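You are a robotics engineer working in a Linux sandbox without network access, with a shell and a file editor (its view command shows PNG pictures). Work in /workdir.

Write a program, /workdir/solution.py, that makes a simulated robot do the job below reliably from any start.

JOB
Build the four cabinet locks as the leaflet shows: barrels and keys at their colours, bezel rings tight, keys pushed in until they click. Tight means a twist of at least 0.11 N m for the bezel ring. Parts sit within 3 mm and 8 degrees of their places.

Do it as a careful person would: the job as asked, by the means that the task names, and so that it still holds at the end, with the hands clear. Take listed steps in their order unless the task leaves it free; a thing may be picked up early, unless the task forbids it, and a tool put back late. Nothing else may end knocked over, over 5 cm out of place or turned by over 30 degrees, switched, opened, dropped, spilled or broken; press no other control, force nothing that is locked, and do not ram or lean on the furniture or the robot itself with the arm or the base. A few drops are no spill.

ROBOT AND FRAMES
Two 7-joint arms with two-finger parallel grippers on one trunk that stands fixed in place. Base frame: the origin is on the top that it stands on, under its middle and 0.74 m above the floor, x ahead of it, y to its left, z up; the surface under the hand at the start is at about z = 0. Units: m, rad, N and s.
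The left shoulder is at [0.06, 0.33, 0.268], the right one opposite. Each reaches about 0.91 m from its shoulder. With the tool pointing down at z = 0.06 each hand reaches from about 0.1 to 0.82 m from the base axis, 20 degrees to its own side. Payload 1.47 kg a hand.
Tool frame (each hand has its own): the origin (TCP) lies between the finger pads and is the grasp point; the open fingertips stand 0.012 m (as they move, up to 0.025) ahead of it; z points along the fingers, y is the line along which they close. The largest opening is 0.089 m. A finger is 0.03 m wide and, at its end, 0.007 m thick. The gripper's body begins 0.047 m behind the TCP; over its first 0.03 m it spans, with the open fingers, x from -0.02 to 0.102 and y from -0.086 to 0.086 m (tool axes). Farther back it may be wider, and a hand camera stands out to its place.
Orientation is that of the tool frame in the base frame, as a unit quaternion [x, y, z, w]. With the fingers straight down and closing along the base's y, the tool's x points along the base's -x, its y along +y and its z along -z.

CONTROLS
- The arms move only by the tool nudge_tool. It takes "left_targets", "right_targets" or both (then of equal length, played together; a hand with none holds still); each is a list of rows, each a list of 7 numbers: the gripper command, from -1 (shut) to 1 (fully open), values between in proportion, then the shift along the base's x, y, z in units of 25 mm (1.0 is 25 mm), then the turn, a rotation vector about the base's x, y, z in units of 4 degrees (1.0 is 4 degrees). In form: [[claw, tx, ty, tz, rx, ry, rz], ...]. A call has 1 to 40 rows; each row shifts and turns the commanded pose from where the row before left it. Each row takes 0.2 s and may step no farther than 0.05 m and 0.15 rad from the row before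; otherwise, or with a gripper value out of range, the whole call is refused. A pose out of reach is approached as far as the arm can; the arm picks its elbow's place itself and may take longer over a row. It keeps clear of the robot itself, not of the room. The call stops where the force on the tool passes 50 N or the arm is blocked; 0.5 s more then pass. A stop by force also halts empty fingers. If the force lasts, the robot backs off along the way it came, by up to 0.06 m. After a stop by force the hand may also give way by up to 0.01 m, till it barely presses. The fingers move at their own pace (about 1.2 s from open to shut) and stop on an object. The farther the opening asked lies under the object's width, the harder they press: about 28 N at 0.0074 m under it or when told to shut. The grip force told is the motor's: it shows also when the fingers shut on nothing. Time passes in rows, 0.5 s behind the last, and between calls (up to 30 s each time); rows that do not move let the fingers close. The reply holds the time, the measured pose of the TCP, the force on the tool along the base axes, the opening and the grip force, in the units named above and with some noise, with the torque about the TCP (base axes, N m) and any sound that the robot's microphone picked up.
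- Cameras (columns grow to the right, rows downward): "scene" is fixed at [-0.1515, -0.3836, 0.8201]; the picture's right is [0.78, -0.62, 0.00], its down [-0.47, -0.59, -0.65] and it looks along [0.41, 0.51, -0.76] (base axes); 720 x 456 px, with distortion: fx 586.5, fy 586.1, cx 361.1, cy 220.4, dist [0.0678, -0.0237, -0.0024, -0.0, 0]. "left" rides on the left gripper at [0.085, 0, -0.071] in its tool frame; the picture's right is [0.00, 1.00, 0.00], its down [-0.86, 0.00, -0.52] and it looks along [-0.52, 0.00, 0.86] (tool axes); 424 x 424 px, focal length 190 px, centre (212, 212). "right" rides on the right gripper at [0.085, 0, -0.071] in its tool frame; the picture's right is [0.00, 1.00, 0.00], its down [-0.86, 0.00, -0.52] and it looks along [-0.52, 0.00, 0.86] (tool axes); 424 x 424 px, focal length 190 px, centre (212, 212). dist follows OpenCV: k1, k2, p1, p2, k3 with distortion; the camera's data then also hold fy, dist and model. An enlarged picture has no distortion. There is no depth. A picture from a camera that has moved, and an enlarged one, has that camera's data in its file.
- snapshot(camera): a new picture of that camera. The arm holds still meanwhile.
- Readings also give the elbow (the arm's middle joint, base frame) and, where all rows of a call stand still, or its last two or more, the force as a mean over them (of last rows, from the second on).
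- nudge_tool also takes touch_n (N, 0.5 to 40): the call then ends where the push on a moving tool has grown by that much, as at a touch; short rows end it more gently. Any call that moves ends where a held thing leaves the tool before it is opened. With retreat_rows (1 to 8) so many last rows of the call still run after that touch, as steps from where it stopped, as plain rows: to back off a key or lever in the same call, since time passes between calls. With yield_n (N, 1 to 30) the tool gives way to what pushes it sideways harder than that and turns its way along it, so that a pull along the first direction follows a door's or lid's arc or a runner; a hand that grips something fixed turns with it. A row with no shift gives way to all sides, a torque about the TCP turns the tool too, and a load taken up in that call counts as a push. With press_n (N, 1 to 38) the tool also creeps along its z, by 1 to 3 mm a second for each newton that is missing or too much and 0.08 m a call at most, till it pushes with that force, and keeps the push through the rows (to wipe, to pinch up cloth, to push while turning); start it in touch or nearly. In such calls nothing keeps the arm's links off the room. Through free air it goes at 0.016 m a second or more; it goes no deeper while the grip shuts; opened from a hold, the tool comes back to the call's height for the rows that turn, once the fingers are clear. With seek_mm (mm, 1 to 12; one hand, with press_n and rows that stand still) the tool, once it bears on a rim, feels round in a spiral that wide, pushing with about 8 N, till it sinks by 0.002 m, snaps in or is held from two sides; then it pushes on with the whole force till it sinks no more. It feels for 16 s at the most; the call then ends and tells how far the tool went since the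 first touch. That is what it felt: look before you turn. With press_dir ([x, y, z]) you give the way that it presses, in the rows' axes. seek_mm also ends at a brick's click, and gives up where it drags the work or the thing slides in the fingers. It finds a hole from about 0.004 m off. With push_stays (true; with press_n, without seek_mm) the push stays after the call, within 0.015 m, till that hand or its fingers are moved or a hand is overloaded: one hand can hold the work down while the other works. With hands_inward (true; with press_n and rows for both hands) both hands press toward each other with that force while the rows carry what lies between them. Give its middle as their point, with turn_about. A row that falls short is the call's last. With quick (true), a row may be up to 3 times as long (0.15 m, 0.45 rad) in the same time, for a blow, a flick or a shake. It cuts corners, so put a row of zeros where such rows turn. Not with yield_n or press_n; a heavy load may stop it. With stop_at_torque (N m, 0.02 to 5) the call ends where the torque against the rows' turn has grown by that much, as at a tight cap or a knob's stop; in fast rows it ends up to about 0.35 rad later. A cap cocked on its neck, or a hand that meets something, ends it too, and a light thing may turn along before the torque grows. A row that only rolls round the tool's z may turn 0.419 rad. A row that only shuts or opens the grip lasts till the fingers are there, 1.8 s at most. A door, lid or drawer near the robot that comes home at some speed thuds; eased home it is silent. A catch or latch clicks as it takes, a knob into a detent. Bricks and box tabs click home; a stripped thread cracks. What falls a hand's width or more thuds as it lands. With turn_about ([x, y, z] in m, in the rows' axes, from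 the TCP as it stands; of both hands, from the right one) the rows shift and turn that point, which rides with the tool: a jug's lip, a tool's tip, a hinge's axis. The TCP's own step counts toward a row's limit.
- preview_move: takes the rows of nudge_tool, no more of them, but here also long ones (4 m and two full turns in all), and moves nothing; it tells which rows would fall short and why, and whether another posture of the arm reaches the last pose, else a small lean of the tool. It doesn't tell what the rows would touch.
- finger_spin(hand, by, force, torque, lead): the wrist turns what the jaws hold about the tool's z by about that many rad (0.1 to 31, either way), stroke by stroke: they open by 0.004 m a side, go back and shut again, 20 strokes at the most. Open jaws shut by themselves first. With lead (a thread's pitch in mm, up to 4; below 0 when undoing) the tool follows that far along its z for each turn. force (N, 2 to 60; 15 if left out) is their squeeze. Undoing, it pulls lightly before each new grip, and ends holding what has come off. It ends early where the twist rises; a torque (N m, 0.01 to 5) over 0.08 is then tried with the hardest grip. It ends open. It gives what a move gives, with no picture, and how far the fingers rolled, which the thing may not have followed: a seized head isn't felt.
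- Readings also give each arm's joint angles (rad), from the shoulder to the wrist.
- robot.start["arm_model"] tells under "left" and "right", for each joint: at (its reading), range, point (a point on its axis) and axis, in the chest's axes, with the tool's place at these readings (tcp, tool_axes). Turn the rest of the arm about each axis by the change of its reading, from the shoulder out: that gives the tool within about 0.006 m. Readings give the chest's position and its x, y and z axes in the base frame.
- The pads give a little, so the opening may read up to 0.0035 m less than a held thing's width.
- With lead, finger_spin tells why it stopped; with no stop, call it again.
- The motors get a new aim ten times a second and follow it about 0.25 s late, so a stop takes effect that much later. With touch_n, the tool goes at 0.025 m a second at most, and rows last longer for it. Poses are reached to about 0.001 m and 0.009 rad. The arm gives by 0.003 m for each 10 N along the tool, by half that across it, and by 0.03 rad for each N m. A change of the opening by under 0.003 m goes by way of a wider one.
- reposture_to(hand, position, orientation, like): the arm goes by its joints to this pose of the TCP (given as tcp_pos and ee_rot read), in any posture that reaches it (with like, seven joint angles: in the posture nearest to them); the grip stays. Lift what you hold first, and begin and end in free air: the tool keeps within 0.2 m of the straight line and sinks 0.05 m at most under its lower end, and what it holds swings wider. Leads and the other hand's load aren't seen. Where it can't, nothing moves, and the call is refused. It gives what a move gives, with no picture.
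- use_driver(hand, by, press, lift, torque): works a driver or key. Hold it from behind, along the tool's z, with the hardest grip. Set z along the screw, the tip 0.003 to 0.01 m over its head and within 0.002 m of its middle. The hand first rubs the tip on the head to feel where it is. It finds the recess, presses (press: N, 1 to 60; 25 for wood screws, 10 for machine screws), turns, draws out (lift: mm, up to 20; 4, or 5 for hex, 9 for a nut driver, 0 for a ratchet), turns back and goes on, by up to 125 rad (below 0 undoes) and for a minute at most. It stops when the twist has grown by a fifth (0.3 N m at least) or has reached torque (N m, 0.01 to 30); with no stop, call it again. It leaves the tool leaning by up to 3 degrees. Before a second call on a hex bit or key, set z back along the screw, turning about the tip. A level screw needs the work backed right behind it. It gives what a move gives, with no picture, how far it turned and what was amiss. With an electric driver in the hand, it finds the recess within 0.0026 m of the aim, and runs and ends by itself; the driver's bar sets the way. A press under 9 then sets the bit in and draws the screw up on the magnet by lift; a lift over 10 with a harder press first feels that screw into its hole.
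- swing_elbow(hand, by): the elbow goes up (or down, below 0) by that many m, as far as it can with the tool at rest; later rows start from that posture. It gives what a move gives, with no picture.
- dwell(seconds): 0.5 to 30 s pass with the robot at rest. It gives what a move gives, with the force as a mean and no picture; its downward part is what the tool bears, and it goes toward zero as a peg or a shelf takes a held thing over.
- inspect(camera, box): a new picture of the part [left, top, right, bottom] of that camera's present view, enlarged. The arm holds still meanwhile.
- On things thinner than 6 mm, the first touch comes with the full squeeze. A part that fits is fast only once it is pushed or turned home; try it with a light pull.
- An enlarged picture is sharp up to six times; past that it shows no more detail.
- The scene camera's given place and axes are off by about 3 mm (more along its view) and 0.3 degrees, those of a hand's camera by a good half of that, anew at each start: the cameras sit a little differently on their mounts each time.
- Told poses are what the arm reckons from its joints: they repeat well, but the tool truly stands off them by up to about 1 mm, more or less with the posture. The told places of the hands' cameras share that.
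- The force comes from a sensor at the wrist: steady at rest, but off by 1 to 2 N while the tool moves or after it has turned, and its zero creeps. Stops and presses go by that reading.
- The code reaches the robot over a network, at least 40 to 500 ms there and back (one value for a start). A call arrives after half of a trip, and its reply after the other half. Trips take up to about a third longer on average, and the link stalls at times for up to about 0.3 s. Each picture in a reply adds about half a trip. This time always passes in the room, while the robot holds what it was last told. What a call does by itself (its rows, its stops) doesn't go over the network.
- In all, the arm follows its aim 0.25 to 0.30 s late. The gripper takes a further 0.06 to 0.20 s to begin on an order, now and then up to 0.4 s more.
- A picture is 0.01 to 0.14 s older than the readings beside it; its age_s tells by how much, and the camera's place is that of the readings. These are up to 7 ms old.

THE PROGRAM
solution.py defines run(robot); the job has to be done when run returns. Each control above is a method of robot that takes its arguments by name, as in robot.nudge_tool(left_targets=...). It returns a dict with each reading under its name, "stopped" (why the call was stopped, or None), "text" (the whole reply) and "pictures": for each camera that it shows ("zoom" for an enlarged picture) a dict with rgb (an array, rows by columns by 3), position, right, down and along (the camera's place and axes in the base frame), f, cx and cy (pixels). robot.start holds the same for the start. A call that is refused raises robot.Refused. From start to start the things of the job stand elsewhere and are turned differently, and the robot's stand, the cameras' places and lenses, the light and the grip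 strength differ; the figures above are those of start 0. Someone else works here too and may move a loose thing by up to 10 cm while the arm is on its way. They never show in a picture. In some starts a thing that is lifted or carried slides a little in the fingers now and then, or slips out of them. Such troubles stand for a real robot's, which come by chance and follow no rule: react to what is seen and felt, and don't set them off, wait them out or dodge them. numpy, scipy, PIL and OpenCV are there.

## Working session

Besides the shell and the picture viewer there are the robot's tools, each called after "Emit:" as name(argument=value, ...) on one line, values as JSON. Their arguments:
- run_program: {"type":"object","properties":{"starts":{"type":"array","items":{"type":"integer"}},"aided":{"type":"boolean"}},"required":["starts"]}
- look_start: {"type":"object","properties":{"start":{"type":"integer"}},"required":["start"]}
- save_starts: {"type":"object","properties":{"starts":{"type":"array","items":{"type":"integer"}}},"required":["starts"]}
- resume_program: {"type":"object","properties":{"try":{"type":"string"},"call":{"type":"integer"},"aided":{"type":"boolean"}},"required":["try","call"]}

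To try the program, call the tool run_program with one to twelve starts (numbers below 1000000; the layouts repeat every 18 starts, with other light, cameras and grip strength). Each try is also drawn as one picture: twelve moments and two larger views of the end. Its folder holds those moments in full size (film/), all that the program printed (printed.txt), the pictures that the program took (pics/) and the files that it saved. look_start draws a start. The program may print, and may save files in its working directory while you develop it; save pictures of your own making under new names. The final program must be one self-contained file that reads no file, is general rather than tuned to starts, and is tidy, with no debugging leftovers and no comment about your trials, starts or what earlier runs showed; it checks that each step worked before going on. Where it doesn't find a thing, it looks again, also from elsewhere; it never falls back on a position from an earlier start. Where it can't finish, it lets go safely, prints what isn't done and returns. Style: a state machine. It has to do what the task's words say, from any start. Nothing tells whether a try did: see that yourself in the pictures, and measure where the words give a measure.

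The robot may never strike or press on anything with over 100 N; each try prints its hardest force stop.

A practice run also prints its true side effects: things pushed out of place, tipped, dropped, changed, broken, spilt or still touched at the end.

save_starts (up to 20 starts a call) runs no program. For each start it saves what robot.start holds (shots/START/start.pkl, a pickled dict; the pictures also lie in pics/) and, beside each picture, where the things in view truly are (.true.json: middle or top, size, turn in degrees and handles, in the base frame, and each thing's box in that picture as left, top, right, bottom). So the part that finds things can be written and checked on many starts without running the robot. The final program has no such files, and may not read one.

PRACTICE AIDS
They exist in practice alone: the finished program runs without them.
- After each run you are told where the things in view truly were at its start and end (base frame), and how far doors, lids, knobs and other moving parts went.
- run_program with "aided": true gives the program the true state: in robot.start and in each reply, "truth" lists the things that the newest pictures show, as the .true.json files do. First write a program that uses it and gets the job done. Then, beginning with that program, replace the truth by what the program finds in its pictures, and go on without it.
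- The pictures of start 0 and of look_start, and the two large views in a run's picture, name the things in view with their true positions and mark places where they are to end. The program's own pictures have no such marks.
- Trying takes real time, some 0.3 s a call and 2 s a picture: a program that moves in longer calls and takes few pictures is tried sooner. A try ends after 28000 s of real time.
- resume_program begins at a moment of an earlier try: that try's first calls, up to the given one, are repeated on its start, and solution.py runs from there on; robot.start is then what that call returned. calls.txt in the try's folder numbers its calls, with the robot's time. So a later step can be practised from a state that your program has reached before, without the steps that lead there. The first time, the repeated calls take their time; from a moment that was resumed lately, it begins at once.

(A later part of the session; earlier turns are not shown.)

View /tmp/m.png

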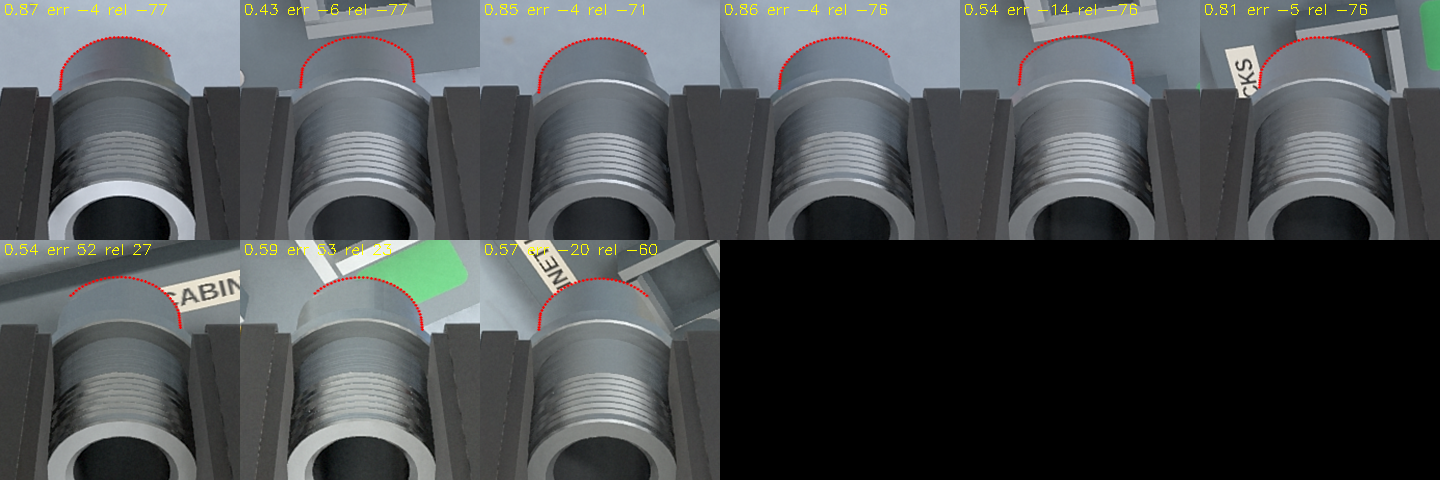

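```bash
cd /workdir && ls && wc -l src/* && cat src/90*
```

```text
dev
mk.sh
mont.py
pics
runs
shots
solution.py
src
start0
  122 src/10_geometry.py
  149 src/20_shapes.py
  228 src/30_vision.py
  230 src/40_arm.py
  199 src/50_room.py
  117 src/60_bench.py
  137 src/70_parts.py
  155 src/80_scout.py
  127 src/85_grasps.py
  413 src/90_job.py
 1877 total
# ---------------------------------------------------------------------------- the job

THREAD_PITCH, TIGHT_TORQUE = 1 * MM, 0.17
SLOT_LEAD = 3  # Tightening a ring turns its lock back by about this many degrees, the play in the nest.
TRIES_PER_STEP = 8

# A step of the leaflet.  Heights of the part's origin: where it is set down and where it ends.
# entry: how far above its seat it meets the lock; slack: how far above it it may be let go;
# force: the push (N) with which it is set in; built: its kind once it is in.
Step = collections.namedtuple("Step", "kind seat end entry slack force built")
STEPS = (Step(HOUSINGS, 0.0275, 0.0275, 0.012, 0.005, 7, SEATED_HOUSINGS),
         Step(BARRELS, 0.032, 0.032, 0.0303, 0.019, 4, SEATED_BARRELS),
         Step(RINGS, 0.0485, 0.0445, 0.007, 0.002, 4, RINGS),
         Step(KEYS, 0.064, 0.064, 0.027, 0.016, 13, SEATED_KEYS))


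class Lock:
    """One nest of the fixture and what has been built in it."""

    def __init__(self, colour, base):
        self.colour, self.base = colour, base
        self.stack = [Part(NESTS, None, base @ shift(NEST.origin * MM * Z))]
        self.failures, self.trouble = 0, None

    done = property(lambda self: len(self.stack) - 1)
    step = property(lambda self: STEPS[self.done])
    open = property(lambda self: self.done < len(STEPS) and self.failures < TRIES_PER_STEP)

    def fail(self, trouble, weight=1.0):
        self.failures, self.trouble = self.failures + weight, trouble

    def needs(self):
        """The sorts of the parts that it still lacks, in their order."""
        return [(step.kind, None if step.kind.paint is None else self.colour) for step in STEPS[self.done:]]

    def place(self, height):
        """The pose of its next part at that height."""
        return self.base @ shift(height * Z) @ turn(Z, SLOT_LEAD * (self.step.kind is BARRELS))

    def hindered_by(self, part):
        """Whether a loose part stands where the fingers go when they set in the next one."""
        points = carry(inv(self.base), np.concatenate(part.pieces()))
        top = self.stack[-1].pose[2, 3] + self.stack[-1].kind.top
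        return ((norm(points[:, :2], axis=1) < 0.033) & (points[:, 2] > top + 3 * MM)).any()


class State(enum.Enum):
    SURVEY = enum.auto()
    CHOOSE = enum.auto()
    SEARCH = enum.auto()
    PICK = enum.auto()
    SET_ASIDE = enum.auto()
    CARRY = enum.auto()
    INSERT = enum.auto()
    TURN_BARREL = enum.auto()
    TIGHTEN = enum.auto()
    CHECK = enum.auto()
    RECOVER = enum.auto()
    FINISH = enum.auto()
    DONE = enum.auto()


class Job:
    """The state machine.  Each state is the method of its name, which returns the next state."""

    def __init__(self, robot):
        self.robot = robot
        self.hands = [Hand(robot, name) for name in HANDS]
        self.scout = Scout(self.hands)
        self.room = self.scout.room
        self.locks, self.tried = [], []
        self.hand, self.lock, self.part, self.last_seen = self.hands[0], None, None, HUB
        self.mishaps = 0

    def run(self):
        state = State.SURVEY
        while state is not State.DONE:
            try:
                state = getattr(self, state.name.lower())()
            except (Mishap, self.robot.Refused) as trouble:
                state = self.after(trouble)

    def after(self, trouble):
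        self.mishaps += 1
        if self.lock:
            self.lock.fail(str(trouble))
        return State.RECOVER if self.mishaps < (60 if self.locks else 3) else State.FINISH

    # States

    def survey(self):
        """Maps the bench, calibrates the cameras and finds the parts."""
        scout = self.scout
        for hand in self.hands:
            hand.set_opening(0.03)
        views = scout.overviews(TILES)
        if not scout.map_bench(views):
            views += scout.overviews(WIDER_TILES)
            if not scout.map_bench(views):
                raise Mishap("the fixture was not found")
        scout.calibrate(views)
        self.locks = [Lock(colour, scout.fixture @ shift(y * MM * Y)) for colour, y in zip(scout.colours, NEST_ROW)]
        scout.find_cups(views)
        scout.hunt(views, self.wanted())
        return State.CHOOSE

    def choose(self):
        """Takes the next step in the leaflet's order and the part for it, or a part that is in its way."""
        locks = [lock for lock in self.locks if lock.open]
        if not locks:
            return State.FINISH
        parts = self.scout.parts
        self.lock = lock = min(locks, key=lambda lock: (lock.done, any(map(lock.hindered_by, parts))))
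        fitting = [part for part in parts if part.sort == lock.needs()[0]]
        if not fitting:
            return State.SEARCH
        self.part = min(list(filter(lock.hindered_by, parts)) or fitting,
                        key=lambda part: min(norm(at(part.pose) - at(other.base)) for other in self.locks))
        return State.PICK

    def search(self):
        """Looks for missing parts: where one was last seen, then over ever more of the bench."""
        scout = self.scout
        for spots in ([self.last_seen], TILES, WIDER_TILES):
            if not scout.missing(self.wanted()) or scout.hunt(scout.overviews(spots), self.wanted()):
                return State.CHOOSE
        if not any(part.sort == self.lock.needs()[0] for part in scout.parts):
            self.lock.fail(f"the {self.lock.step.kind.name} was not found", TRIES_PER_STEP / 2)
        return State.CHOOSE

    def pick(self):
        """Comes over the part, sees that it is still there, grips it and lifts it."""
        part, room = self.part, self.room
        self.last_seen = at(part.pose)
        grasp, width = self.reach_grasp(part)
        hand = self.hand
        hand.set_opening(width + PLAY)
        seen = sight(hand, part, 0.004)[0]
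        if seen.score < 0.55 * part.score:
            raise Mishap(f"the {part} is not where it was")
        grasp = seen.pose @ inv(part.pose) @ grasp
        hover, near, _ = approach(grasp)
        self.tried.append(grasp)
        hand.move(near)
        if hand.feel(grasp, 4, 4 * MM) > 3 * MM:
            raise Mishap(f"the fingers met something above the {part}")
        if hand.stopped:
            hand.move(shift(1.5 * MM * Z) @ hand.aim)
        hand.set_opening(0)
        hand.span, hand.held = width, inv(hand.pose) @ seen.pose
        hand.held[1, 3] = 0
        if not hand.holds():
            raise Mishap(f"the fingers missed the {part}")
        hand.load = part
        self.scout.forget(part)
        hand.move(near, hover)
        self.tried.pop()
        return State.CARRY if part.sort == self.lock.needs()[0] else State.SET_ASIDE

    def set_aside(self):
        """Stands the held part on a free spot, from where it can be taken with a plain grasp."""
        hand = self.hand
        measure_load(hand)
        chains, costs = self.ways_aside(hand.load, hand.held, hand.span, [0, 90])
        hover, near, goal = chains[self.reach([hand], chains, costs, hand.span + PLAY, "a free spot")]
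        self.tried.append(goal)
        hand.move(near)
        if hand.feel(shift(-3 * MM * Z) @ goal, 3) > 0.014 and hand.load.kind is not KEYS:
            raise Mishap("the free spot was taken")
        self.tried.pop()
        self.release(hover)
        self.lock.fail("its part could not be brought into place", 0.5)
        self.scout.examine(self.last_seen)
        return State.SEARCH

    def carry(self):
        """Brings the held part over its lock, turned as it has to go in."""
        hand = self.hand
        turn_known = measure_load(hand)
        chains, costs = self.ways_in(hand.held, hand.span, turn_known)
        if self.room.reach(self.room.options([hand], chains, costs, tool_points(hand)), chains):
            return State.INSERT
        return State.SET_ASIDE

    def insert(self):
        """Lines the held part up with the lock as the camera sees both, and feels it in."""
        hand, lock, step = self.hand, self.lock, self.lock.step
        measure_load(hand)
        seat, upright = self.sight_seat(), pointed(hand.aim @ hand.held, Z)
        twist = half_turn(heading(seat[:3, 0]) - heading(upright[:3, 0]))
        if step.kind is not RINGS and abs(twist) < 30:
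            upright = upright @ turn(Z, twist)
        seat = moved_to(upright, at(seat))
        short = shortfall(self.room, (seat @ inv(hand.held))[None], hand.span)[0]
        for x, y, spin in PROBES[step.kind]:
            goal = seat @ shift([x * MM, y * MM, 0]) @ turn(Z, spin) @ inv(hand.held)
            above = shift((step.entry + 4 * MM) * Z) @ goal
            hand.move(above)
            hand.feel(shift((short or -3 * MM) * Z) @ goal, step.force)
            if not hand.holds():
                raise Mishap(f"the {hand.load} left the fingers")
            if hand.pose[2, 3] - goal[2, 3] < step.slack + MM:
                break
            hand.move(above)
        else:
            raise Mishap(f"the {hand.load} did not go in")
        self.release(approach(goal, step.entry + 0.02)[0])
        return State.TIGHTEN if step.kind is RINGS else State.CHECK

    def turn_barrel(self):
        """Takes the seated barrel by its cap and turns its slot to where the leaflet has it."""
        barrel = Part(SEATED_BARRELS, self.lock.colour, self.lock.place(self.lock.step.seat))
        barrel, view, (hover, near, grasp) = self.come_over(barrel, 0.0145, 0.0144)
        hand = self.hand
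        slot = fit_spin(view, SLOT, barrel.pose, 0.8)[1]
        twist = half_turn(heading(self.lock.place(0)[:3, 0]) - heading(slot[:3, 0]))
        hand.set_opening(0.018)
        hand.move(near @ turn(Z, twist / 2))
        hand.feel(shift(-3 * MM * Z) @ grasp @ turn(Z, twist / 2), 3, MM)
        hand.move(shift(1.2 * MM * Z) @ hand.aim)
        hand.set_opening(0)
        hand.glide(hand.aim @ turn(Z, -twist), stop_at_torque=0.08)
        self.release(hover @ turn(Z, -twist / 2))
        return State.CHECK

    def tighten(self):
        """Sees that the ring sits on its housing, and screws it down until it is tight."""
        ring = Part(RINGS, None, self.lock.place(self.lock.step.seat))
        _, _, (hover, near, grasp) = self.come_over(ring, -0.0035, 0.0286)
        hand = self.hand
        hand.move(near)
        if hand.feel(grasp, 4, 4 * MM) > 2 * MM:
            raise Mishap("the fingers met something above the bezel ring")
        tight = any(hand.screw(4, THREAD_PITCH, torque=TIGHT_TORQUE) for _ in range(2))
        hand.move(moved_to(hand.aim, at(hover)))
        if not tight:
            raise Mishap("the bezel ring did not get tight")
        return State.CHECK

    def check(self):
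        """Looks from two sides at whether the part sits as it should."""
        lock, step = self.lock, self.lock.step
        place, colour = lock.place(step.end), lock.needs()[0][1]
        views = [self.hand.photo(at(place), 0.08)]
        views += filter(None, [self.scout.close_look(at(place), views)])
        seen = Finder(views, None).refine(step.built, colour, place)
        error = inv(place) @ seen.pose
        if seen.score < 0.35 or abs(at(error)).max() > 2.7 * MM or tilt(error) > 7:
            raise Mishap(f"the {seen} does not sit in its place")
        if step.kind is BARRELS:
            slot = max((fit_spin(view, SLOT, seen.pose, 0.8) for view in views), key=lambda found: found[0])[1]
            if abs(half_turn(heading((inv(place) @ slot)[:3, 0]))) > 4:
                lock.fail("the barrel's slot is not straight")
                return State.TURN_BARREL if lock.open else State.CHOOSE
        lock.stack.append(Part(step.built, colour, place))
        lock.failures = 0
        self.scout.fixed.append(lock.stack[-1])
        self.scout.refresh()
        return State.CHOOSE

    def recover(self):
        """Backs off after a mishap; goes on with the part if it is still held, else looks for it."""
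        hand = self.hand
        if hand.load and not hand.holds():
            hand.load, self.last_seen = None, carry(hand.pose, TIP * Z) * [1, 1, 0] + 0.02 * Z
        if not hand.load and not hand.opening:
            hand.set_opening(hand.width + PLAY)
        for low in self.hands:
            if low.pose[2, 3] < 0.14:
                low.glide(moved_to(low.aim, at(low.aim) * [1, 1, 0] + 0.15 * Z), touch_n=15)
        if hand.load:
            going_on = self.lock.open and hand.load.sort == self.lock.needs()[0]
            return State.CARRY if going_on and (int(self.lock.failures) % 2 or hand.load.kind is KEYS) else State.SET_ASIDE
        if not self.locks:
            return State.SURVEY
        self.scout.forget(self.part)
        self.scout.examine(self.last_seen)
        return State.SEARCH if self.lock else State.CHOOSE

    def finish(self):
        """Takes the hands away and tells what is not done."""
        for hand in self.hands:
            try:
                if hand.load:
                    hand.feel(moved_to(hand.aim, at(hand.aim) * [1, 1, 0]), 3, 4 * MM)
                    self.release(shift(0.1 * Z) @ hand.aim)
                self.room.park(hand)
            except (Mishap, self.robot.Refused) as trouble:
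                print(f"The {hand.name} hand could not be taken away: {trouble}")
        if not self.locks:
            print("Not done: no lock is built, as the fixture could not be surveyed.")
        for lock in self.locks:
            if lock.needs():
                lacking = ", ".join(kind.name for kind, _ in lock.needs())
                print(f"Not done: the {lock.colour} lock lacks its {lacking} ({lock.trouble or 'not begun'}).")
        return State.DONE

    # What the states share

    def wanted(self):
        return [sort for lock in self.locks if lock.open for sort in lock.needs()]

    def shunned(self, tools):
        """A cost for tool poses like those at which something has gone wrong before."""
        return sum(4.0 * ((norm(at(tools) - at(tried), axis=1) < 0.02) & (angle(tools[:, :3, 0], tried[:3, 0]) < 40))
                   for tried in self.tried)

    def reach(self, hands, chains, costs, opening, what, preferred=None):
        """Brings one of the hands to the start of one of the chains of poses; gives its number."""
        options = functools.partial(self.room.options, hands, chains, costs, tool_points(hands[0], opening))
        reached = preferred and self.room.reach((option for option in options() if preferred(*option)), chains)
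        reached = reached or self.room.reach(options(), chains)
        if not reached:
            raise Mishap(f"no hand can reach {what}")
        self.hand = reached[0]
        return reached[1]

    def reach_grasp(self, part):
        """Brings a hand over a grasp, if possible one from which the part can be stood up.

        Gives the grasp's pose and width.
        """
        room, opening = self.room, GRIPS[part.kind][0].width * MM + PLAY
        self.scout.refresh(part)
        tools, widths, costs = grasps(room, part, [0])
        costs = np.where(costs + self.shunned(tools) < 6, costs, np.inf)
        if not any(room.options(self.hands, approach(tools), costs, tool_points(self.hand, opening))):
            tools, widths, costs = grasps(room, part, range(-150, 151, 15))
        self.scout.refresh()
        helds, verdicts = inv(tools) @ part.pose, {}

        def stands(hand, index, _):
            held, span = helds[index], widths[index]
            grasp = (hand, span, round(pitch_of(held)), *at(held).round(3))
            if grasp not in verdicts:
                ways = [self.ways_in(held, span, part.kind is KEYS)] if part.sort == self.lock.needs()[0] else []
                ways += [self.ways_aside(part, held, span, [0])] if part.kind is not KEYS or not ways else []
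                verdicts[grasp] = any(any(room.options([hand], *way, tool_points(hand, span))) for way in ways)
            return verdicts[grasp]

        index = self.reach(self.hands, approach(tools), costs + self.shunned(tools), opening, f"the {part}", stands)
        return tools[index], widths[index]

    def ways_in(self, held, span, turn_known):
        """Chains of tool poses that set a part held like that into the lock, and their costs."""
        step = self.lock.step
        tools = np.array([self.lock.place(step.seat) @ turn(Z, spin) @ inv(held) for spin in AROUND])
        astray = {HOUSINGS: np.inf, BARRELS: 8, RINGS: 0, KEYS: np.inf}[step.kind]
        costs = np.where(turn_known & (np.array(AROUND) % 180 == 0), 0, astray)
        return approach(tools, step.entry + 0.006), costs + release_costs(self.room, tools, span, step.slack)

    def ways_aside(self, part, held, span, tilts):
        """Chains of tool poses that set a part down with one of these tilts, and their costs."""
        if part.kind is KEYS:
            places = [thing.pose @ turn(Z, spin) for thing in self.scout.fixed for spin in (0, 180)
                      if thing.kind is HOLDERS and not thing.among(self.scout.parts)]
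        else:
            pitch = pitch_of(held)
            rests = [turn(Y, np.copysign(lean, pitch)) @ pointed(tool_turn(0, pitch) @ held, Z) for lean in tilts]
            places = [shift(spot + part.kind.depth(rest) * Z) @ turn(Z, spin) @ moved_to(rest, np.zeros(3))
                      for spot in free_spots(self.room, at(part.pose)) for rest in rests for spin in AROUND[::2]]
        places = np.reshape(places, (-1, 4, 4))
        tools = places @ inv(held)
        awkward = tilt(places) / 4 + 4 * places[:, 0, 2]
        return approach(tools), release_costs(self.room, tools, span, 2 * MM) + self.shunned(tools) + awkward

    def sight_seat(self):
        """The pose in which the next part has to be set down, as the hand's camera sees the lock."""
        lock = self.lock
        below, view = sight(self.hand, lock.stack[-1], 0.004)
        if below.score < 0.3:
            raise Mishap(f"the {lock.colour} lock does not look as it was left")
        seat = lock.place(lock.step.seat)
        if lock.step.kind is KEYS:
            barrel = moved_to(seat, np.r_[at(below.pose)[:2], lock.stack[-2].pose[2, 3]])
            return levelled(fit_spin(view, SLOT, barrel, 0.8)[1]) @ shift(lock.step.seat * Z)
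        return moved_to(seat, np.r_[at(below.pose)[:2], lock.step.seat])

    def come_over(self, part, height, width):
        """Brings a hand straight over a part of the lock, to grip it with the tips at that height on it.

        Gives the part as seen from there, the view, and the chain of tool poses.
        """
        def chain(point, yaw):
            return approach(shift(point + (height + TIP) * Z) @ tool_turn(yaw))

        chains = np.array([chain(at(part.pose), yaw) for yaw in AROUND])
        index = self.reach(self.hands, chains, np.zeros(len(chains)), width + PLAY, f"the {part}",
                           lambda hand, index, posture: abs(posture[6]) < 1.2)
        self.hand.set_opening(width + PLAY)
        seen, view = sight(self.hand, part, 0.003)
        if seen.score < 0.45 or norm(at(seen.pose) - at(part.pose)) > 0.004:
            raise Mishap(f"the {part} does not sit in its place")
        return seen, view, chain(at(seen.pose), AROUND[index])

    def release(self, hover):
        """Lets go of the held part and backs off, first straight up."""
        hand = self.hand
        if hand.load:
            hand.load, self.last_seen = None, at(hand.pose @ hand.held)
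        hand.set_opening(hand.width + PLAY)
        hand.move(shift(0.025 * Z) @ hand.aim, hover)


# Where a part is tried in turn if it does not go in: x and y in mm, and its turn in degrees.
CROSS = [(0, 0, 0), (1.3, 0, 0), (-1.3, 0, 0), (0, 1.3, 0), (0, -1.3, 0)]
PROBES = {HOUSINGS: CROSS[:1] + [(0, 0, spin) for spin in (6, -6, 12, -12)] + CROSS[1:],
          BARRELS: CROSS, RINGS: CROSS,
          KEYS: [(x, y, 0) for y in (0, 1.3, -1.3) for x in (0, 2.5, -2.5)]}


def run(robot):
    Job(robot).run()
```

```bash
cd /workdir && cat src/70* src/80* 
```

```text
# ---------------------------------------------------------------------------- the parts

def leaning(lean, step=15, spin=0):
    """A part's orientations when it leans that far, to every side."""
    return [turn(Z, way) @ turn(Y, lean) @ turn(Z, spin) for way in range(0, 360, step)]


class Kind:
    """A sort of part.

    rests: groups of orientations in which it may lie, the upright ones first;
    ends: its foot and top along z, in mm; paint: points of its coloured piece;
    usual: how much of its outline normally shows.
    """

    def __init__(self, name, shape, ends, usual, rests, paint=None):
        self.name, self.shape, self.usual, self.rests, self.paint = name, shape, usual, rests, paint
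        self.foot, self.top = np.array(ends) * MM
        self.pieces = shape.pieces()

    def depth(self, pose):
        """How far the part reaches below its origin when it is turned like that."""
        return -min((np.concatenate(self.pieces) @ pose[2, :3]).min(), self.foot * pose[2, 2])


UPRIGHT = [np.eye(4)]
HOUSINGS = Kind("housing", HOUSING, (-17.5, 17.8), 150, [UPRIGHT, leaning(20, 45), leaning(72), leaning(100)])
BARRELS = Kind("barrel", BARREL, (-17, 17), 95, [UPRIGHT, leaning(25, 45), leaning(68), leaning(88), leaning(108)],
               np.concatenate(BARREL.pieces()[2:]))
RINGS = Kind("bezel ring", RING, (-6.5, 6.5), 135,
             [UPRIGHT, leaning(22, 45), leaning(90), leaning(158, 45) + [turn(Y, 180)]])
KEYS = Kind("key", KEY, (-40, 11), 100,
            [leaning(0)[:12], leaning(25, 30, 90), leaning(65, 15, 90), leaning(88, 15, 90), leaning(105, 15, 90)],
            BOW.pieces()[0])
CUPS = Kind("cup", CUP, (-7, 7), 70, [UPRIGHT])
HOLDERS = Kind("key holder", HOLDER, (-40, -17), 1, [])
NESTS = Kind("nest", NEST, (-12, 0), 100, [])
SEATED_HOUSINGS = Kind("housing", SEATED_HOUSING, (-17.5, 17.8), 150, [])
SEATED_BARRELS = Kind("barrel", SEATED_BARREL, (-17, 17), 150, [], BARRELS.paint)
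SEATED_KEYS = Kind("key", BOW, (-40, 11), 50, [], KEYS.paint)
SORTS = [(HOUSINGS, None), (RINGS, None)] + list(itertools.product((BARRELS, KEYS), COLOURS))


class Part:
    def __init__(self, kind, colour, pose, score=0.0):
        self.kind, self.colour, self.pose, self.score = kind, colour, pose, score

    @property
    def sort(self):
        return self.kind, self.colour

    def pieces(self):
        return [carry(self.pose, piece) for piece in self.kind.pieces]

    def level(self):
        """The height of its lowest point."""
        return self.pose[2, 3] - self.kind.depth(self.pose)

    def among(self, others):
        """Whether it takes up the same place as one of the others."""
        return any(norm((at(self.pose) - at(other.pose))[:2]) < 0.013 for other in others)

    def __str__(self):
        return f"{self.colour} {self.kind.name}" if self.colour else self.kind.name


def likeness(view, kind, colour, pose):
    """0..1 for how well the picture's colours and shades suit the part at that pose."""
    if colour:
        inside = silhouette(view.project(carry(pose, kind.paint)), view.size[::-1])
        near, far = (cv2.dilate(inside, np.ones((3, 3), np.uint8), iterations=int(r / view.grain(at(pose))) + 1)
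                     for r in (0.8 * MM, 3 * MM))
        tint, around = view.tint(colour), far - near
        filled, spilt = ((tint * zone).sum() / (zone.sum() + 1) for zone in (inside, around))
        return float(np.clip(2.5 * filled - 0.2, 0, 1) * np.clip(1.25 - spilt, 0.3, 1))
    if kind is RINGS or angle(pose[:3, 2], view.eye - at(pose)) > 55:
        return 1.0
    hole, rim, near = (np.median(view.tones(carry(pose, raised(circle(r * MM), kind.top))).mean(1))
                       for r in (5.6, 9.1, 24))
    if kind is CUPS:
        return float(np.clip(1 + 5 * (near - rim), 0, 1))
    return float(np.clip(4 * (rim - hole) - 0.2, 0, 1) * np.clip(1.6 + 4 * (rim - near), 0.4, 1))


class Finder:
    """Finds parts in views of one spot.  Edges of the known (shape, pose) pairs count for little."""

    def __init__(self, views, floor, known=()):
        self.views, self.floor = views, floor
        self.explained = [np.concatenate([np.zeros((0, 4))] + [np.hstack(view.edges(shape, pose)[1:3])
                                                               for shape, pose in known]) for view in views]

    def rate(self, kind, colour, pose):
        """0..1 for how well the views bear out that such a part is at this pose."""
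        scores = [support(view, kind.shape, pose, explained) * likeness(view, kind, colour, pose)
                  * min(1, 0.4 + 0.6 * view.edges(kind.shape, pose)[3].sum() / kind.usual)
                  for view, explained in zip(self.views, self.explained)]
        return (np.mean(scores) + min(scores)) / 2

    def refine(self, kind, colour, pose):
        """Fits a rough pose to the views; gives the part with its score."""
        firmness, small = doubt((6, 6, 4), (10, 10, 10)), [view.coarse(at(pose)) for view in self.views]
        if len(small) > 1:
            spots = [at(slide(view, kind.shape, pose, 0.012, colour, kind.paint)[1]) for view in small]
            pose = moved_to(pose, crossing([view.eye for view in small], spots))
        found = fit(small, kind.shape, pose, firmness, (3, 2.2, 1.6, 1.2))
        if small != self.views:
            found = fit(self.views, kind.shape, pose, firmness, (1.2, 0.9, 0.7, 0.5, 0.5), found)
        return Part(kind, colour, found, self.rate(kind, colour, found))

    def guess(self, view, kind, colour, rests, point, reach):
        """The rough pose, out of these orientations, that suits a view best near a point; or None."""
        small = view.coarse(point)
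        if colour and small.tint_around(colour, small.project(point), int((reach + 0.02) / small.grain(point))).sum() < 15:
            return None
        score, pose = max((slide(small, kind.shape, moved_to(rest, point), reach, colour, kind.paint) for rest in rests),
                          key=lambda match: match[0])
        holder = BOARD_HEIGHT if kind is KEYS and tilt(pose) < 30 else 0
        level = np.clip(height_at(self.floor, at(pose)), holder, 0.01) + kind.depth(pose)
        return moved_to(pose, view.on_level(view.project(at(pose)), level)[0]) if score > 0.22 else None

    def candidates(self, sorts, point, reach, groups=slice(None)):
        """Parts of these sorts that may be near the point, the likeliest first."""
        parts = [self.refine(kind, colour, pose)
                 for kind, colour in sorts for view in self.views for rests in kind.rests[groups]
                 for pose in [self.guess(view, kind, colour, rests, point, reach)] if pose is not None]
        return sorted(parts, key=lambda part: -part.score - 0.04 * (tilt(part.pose) < 6))

    def sightings(self, sorts, groups):
        """Everything in a view from above that may be a part of these sorts."""
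        view, ticks = self.views[0], (np.arange(6) + 0.5) / 6
        points = view.on_level(np.array(list(itertools.product(ticks, ticks))) * view.size, 0.02)
        busy = cv2.blur((np.hypot(*view.slopes).mean(2) > 2 * view.faint).astype(np.float32), tuple(view.size // 4))
        return [part for point in points[sample(busy, view.project(points)) > 0.01]
                for part in self.candidates(sorts, point, 0.11 * view.size[0] * view.grain(point), groups)]


# ---------------------------------------------------------------------------- looking around

TILES = [(x, y) for y in (-0.315, -0.105, 0.105, 0.315) for x in (0.09, 0.29, 0.49)]
WIDER_TILES = [(x, y) for y in (-0.6, -0.42, -0.21, 0, 0.21, 0.42) for x in (0, 0.19, 0.39, 0.58)]


class Scout:
    """Takes the cameras around and keeps track of where things are."""

    def __init__(self, hands):
        self.hands, self.room = hands, Room(hands)
        self.fixture, self.colours = None, None
        self.parts, self.fixed = [], []

    def refresh(self, *without):
        """Brings the room's map up to date, leaving out some parts."""
        self.room.furnish([piece for part in self.parts + self.fixed if part not in without for piece in part.pieces()])

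    def finder(self, views):
        known = [(part.kind.shape, part.pose) for part in self.parts + self.fixed]
        return Finder(views, self.room.floor, [(WHOLE_FIXTURE, self.fixture)] + known)

    def photo_from(self, hands, poses, costs, point, field):
        """A view of the point from the best of these tool poses that a hand can reach, or None."""
        poses, hand = np.array(poses), hands[0]
        sight = np.linspace(at(hand.mount), carry(inv(poses[0]), point), 12)[:8]
        points = tool_points(hand, max(h.width for h in hands))
        costs = np.where(self.room.headroom(poses, points, 10) > 0.015, costs, np.inf)
        reached = self.room.reach(self.room.options(hands, poses[:, None], costs, np.r_[points, sight]), poses[:, None])
        return reached and reached[0].photo(point, field)

    def overview(self, spot):
        """A view of the bench around a spot from high above."""
        point, poses, costs = np.r_[spot[:2], 0], [], []
        inward = (HUB - point) / max(norm(HUB - point), 0.25)
        for lean, roll in itertools.product((0.06, 0.13, 0.22), range(0, 360, 30)):
            way = unit(0.4 * Z + lean * inward)
            poses.append(pointed(shift(point + 0.41 * way) @ tool_turn(roll), -way) @ inv(self.hands[0].mount))
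            costs.append(15 * lean + 1.5 * (roll % 90 > 0))
        return self.photo_from(self.hands, poses, costs, point, 0.3)

    def overviews(self, spots):
        return [view for view in map(self.overview, spots) if view]

    def close_look(self, point, unlike=(), hands=None, yaw=None, distance=0.1, field=0.08):
        """A view of a point from near by: from another side than those views, or with that yaw of the tool."""
        poses, costs = [], []
        for way, pitch in itertools.product(range(0, 360, 20), (0, -20, -40, -55, 15)):
            poses.append(shift(point) @ tool_turn(way, pitch) @ shift(-distance * Z))
            sight = at(poses[-1] @ self.hands[0].mount) - point
            costs.append(abs(pitch) / 10 + (0 if yaw is None else abs((way - yaw + 180) % 360 - 180) / 20)
                         + sum(max(0, 35 - angle(sight, view.eye - point)) / 3 for view in unlike))
        return self.photo_from(hands or self.hands, poses, costs, point, field)

    def map_bench(self, views):
        """Finds the fixture, the boards and the leaflet; False if the fixture does not show."""
        self.fixture = find_fixture(views)
        self.colours = None if self.fixture is None else mark_colours(views, self.fixture)
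        if not self.colours:
            return False
        for piece in find_boards(views) + [carry(self.fixture, piece) for piece in FIXTURE.pieces()]:
            stamp(self.room.floor, piece)
        for hand in self.hands:
            stamp(self.room.floor, raised(circle(0.065) + hand.arm.shoulder[:2], 0.015))
        x, y, _ = at(self.fixture)
        self.room.walls = [np.array([[0, -1, 0, -y - 0.595]]), np.array([[-1, 0, 0, -x - 0.45]]),
                           np.array([[0, 1, 0, y - 0.62], [0, 0, 1, LEAFLET_HEIGHT]])]
        leaflet = find_leaflet(views)
        self.room.leaflet = leaflet_planes(shift((x + 0.17) * X), 2) if leaflet is None else leaflet_planes(leaflet)
        self.refresh()
        return True

    def calibrate(self, earlier):
        """Measures each camera's seat and colour cast on the fixture, and corrects the earlier views."""
        found = []
        plate = carry(self.fixture, np.array(list(itertools.product((-12, 0, 12, 22), (-56, 0, 56), [10]))) * MM)
        for hand in sorted(self.hands, key=lambda hand: -abs(hand.posture - hand.rest).max()):
            views = [self.close_look(at(self.fixture) + 0.016 * Z, (), [hand], hand.arm.side * yaw, distance, field)
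                     for distance, field, yaws in ((0.2, 0.24, (20, 140, 260)), (0.1, 0.13, (260, 140, 20)))
                     for yaw in yaws]
            views = [view for view in views if view]
            if not views:
                raise Mishap(f"the {hand.name} camera could not be brought over the fixture")
            skew, fixture = calibrate(views, self.fixture)
            hand.skew, hand.grey = hand.skew @ skew, np.median([view.tones(plate) for view in views], (0, 1))
            found.append(fixture)
            for view in earlier:
                if view.owner is hand:
                    view.camera, view.grey = view.camera @ skew, hand.grey
        self.fixture = levelled(np.mean(found, axis=0))

    def sightings(self, views, sorts, groups, least):
        """What may be parts of these sorts in views from above, the likeliest first."""
        found = [part for view in views for part in self.finder([view]).sightings(sorts, groups)
                 if part.score > least and not behind(at(part.pose)[None], view.eye, self.room.leaflet)[0]]
        return sorted(found, key=lambda part: -part.score)

    def find_cups(self, views):
        for cup in self.sightings(views, [(CUPS, None)], slice(1), 0.5):
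            if height_at(self.room.floor, at(cup.pose)) > 0 and not cup.among(self.fixed):
                self.fixed.append(Part(CUPS, None, shift(at(cup.pose))))
        self.refresh()

    def examine(self, point):
        """Looks at a spot from two sides and notes the part that is there, if any."""
        views = []
        for least in (0.27, 0.36):
            views += filter(None, [self.close_look(point, views)])
            found = [part for part in self.finder(views).candidates(SORTS, point, 0.02) if part.score > least
                     and not part.among(self.parts) and (len(views) < 2 or self.borne(part))]
            if not found:
                return
            point = at(found[0].pose)
        self.note(found[0])

    def borne(self, part):
        """Whether the part rests on something, and neither floats nor sinks into the bench."""
        return -0.006 < part.level() < height_at(self.room.heights[-2], at(part.pose)) + 0.006

    def note(self, part):
        """Adds a loose part; one that stands on a level surface is set straight on it."""
        axis, surface = part.pose[:3, 2], height_at(self.room.floor, at(part.pose))
        if part.kind is not KEYS:
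            part.pose = shift(at(part.pose)) @ turn(Z, heading(axis)) @ turn(Y, tilt(part.pose))
        if tilt(part.pose) < 5 or tilt(part.pose) > 175:
            part.pose = pointed(part.pose, Z * np.sign(axis[2]))
            if abs(part.level() - surface) < 3 * MM:
                part.pose = shift((surface - part.level()) * Z) @ part.pose
            if part.kind is KEYS and part.level() < 0.014 and not part.among(self.fixed):
                self.fixed.append(Part(HOLDERS, None, part.pose))
        if part.kind is HOUSINGS:
            self.fixed = [thing for thing in self.fixed if thing.kind is not CUPS or not part.among([thing])]
        self.parts.append(part)
        self.refresh()

    def forget(self, part):
        self.parts = [other for other in self.parts if other is not part]
        self.refresh()

    def missing(self, wanted):
        return list(collections.Counter(wanted) - collections.Counter(part.sort for part in self.parts))

    def hunt(self, views, wanted):
        """Examines what looks like a wanted part in these views; gives whether all are now known."""
        for groups, least in ((slice(1), 0.42), (slice(None), 0.25)):
            tried, missing = [], self.missing(wanted)
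            for part in self.sightings(views, missing, groups, least):
                missing = self.missing(wanted)
                in_vain = [other for other in tried if not other.among(self.parts)]
                if part.sort in missing and not part.among(self.parts + tried) and len(in_vain) < 3 + len(views) / 2:
                    tried.append(part)
                    self.examine(at(part.pose))
        return not self.missing(wanted)
```

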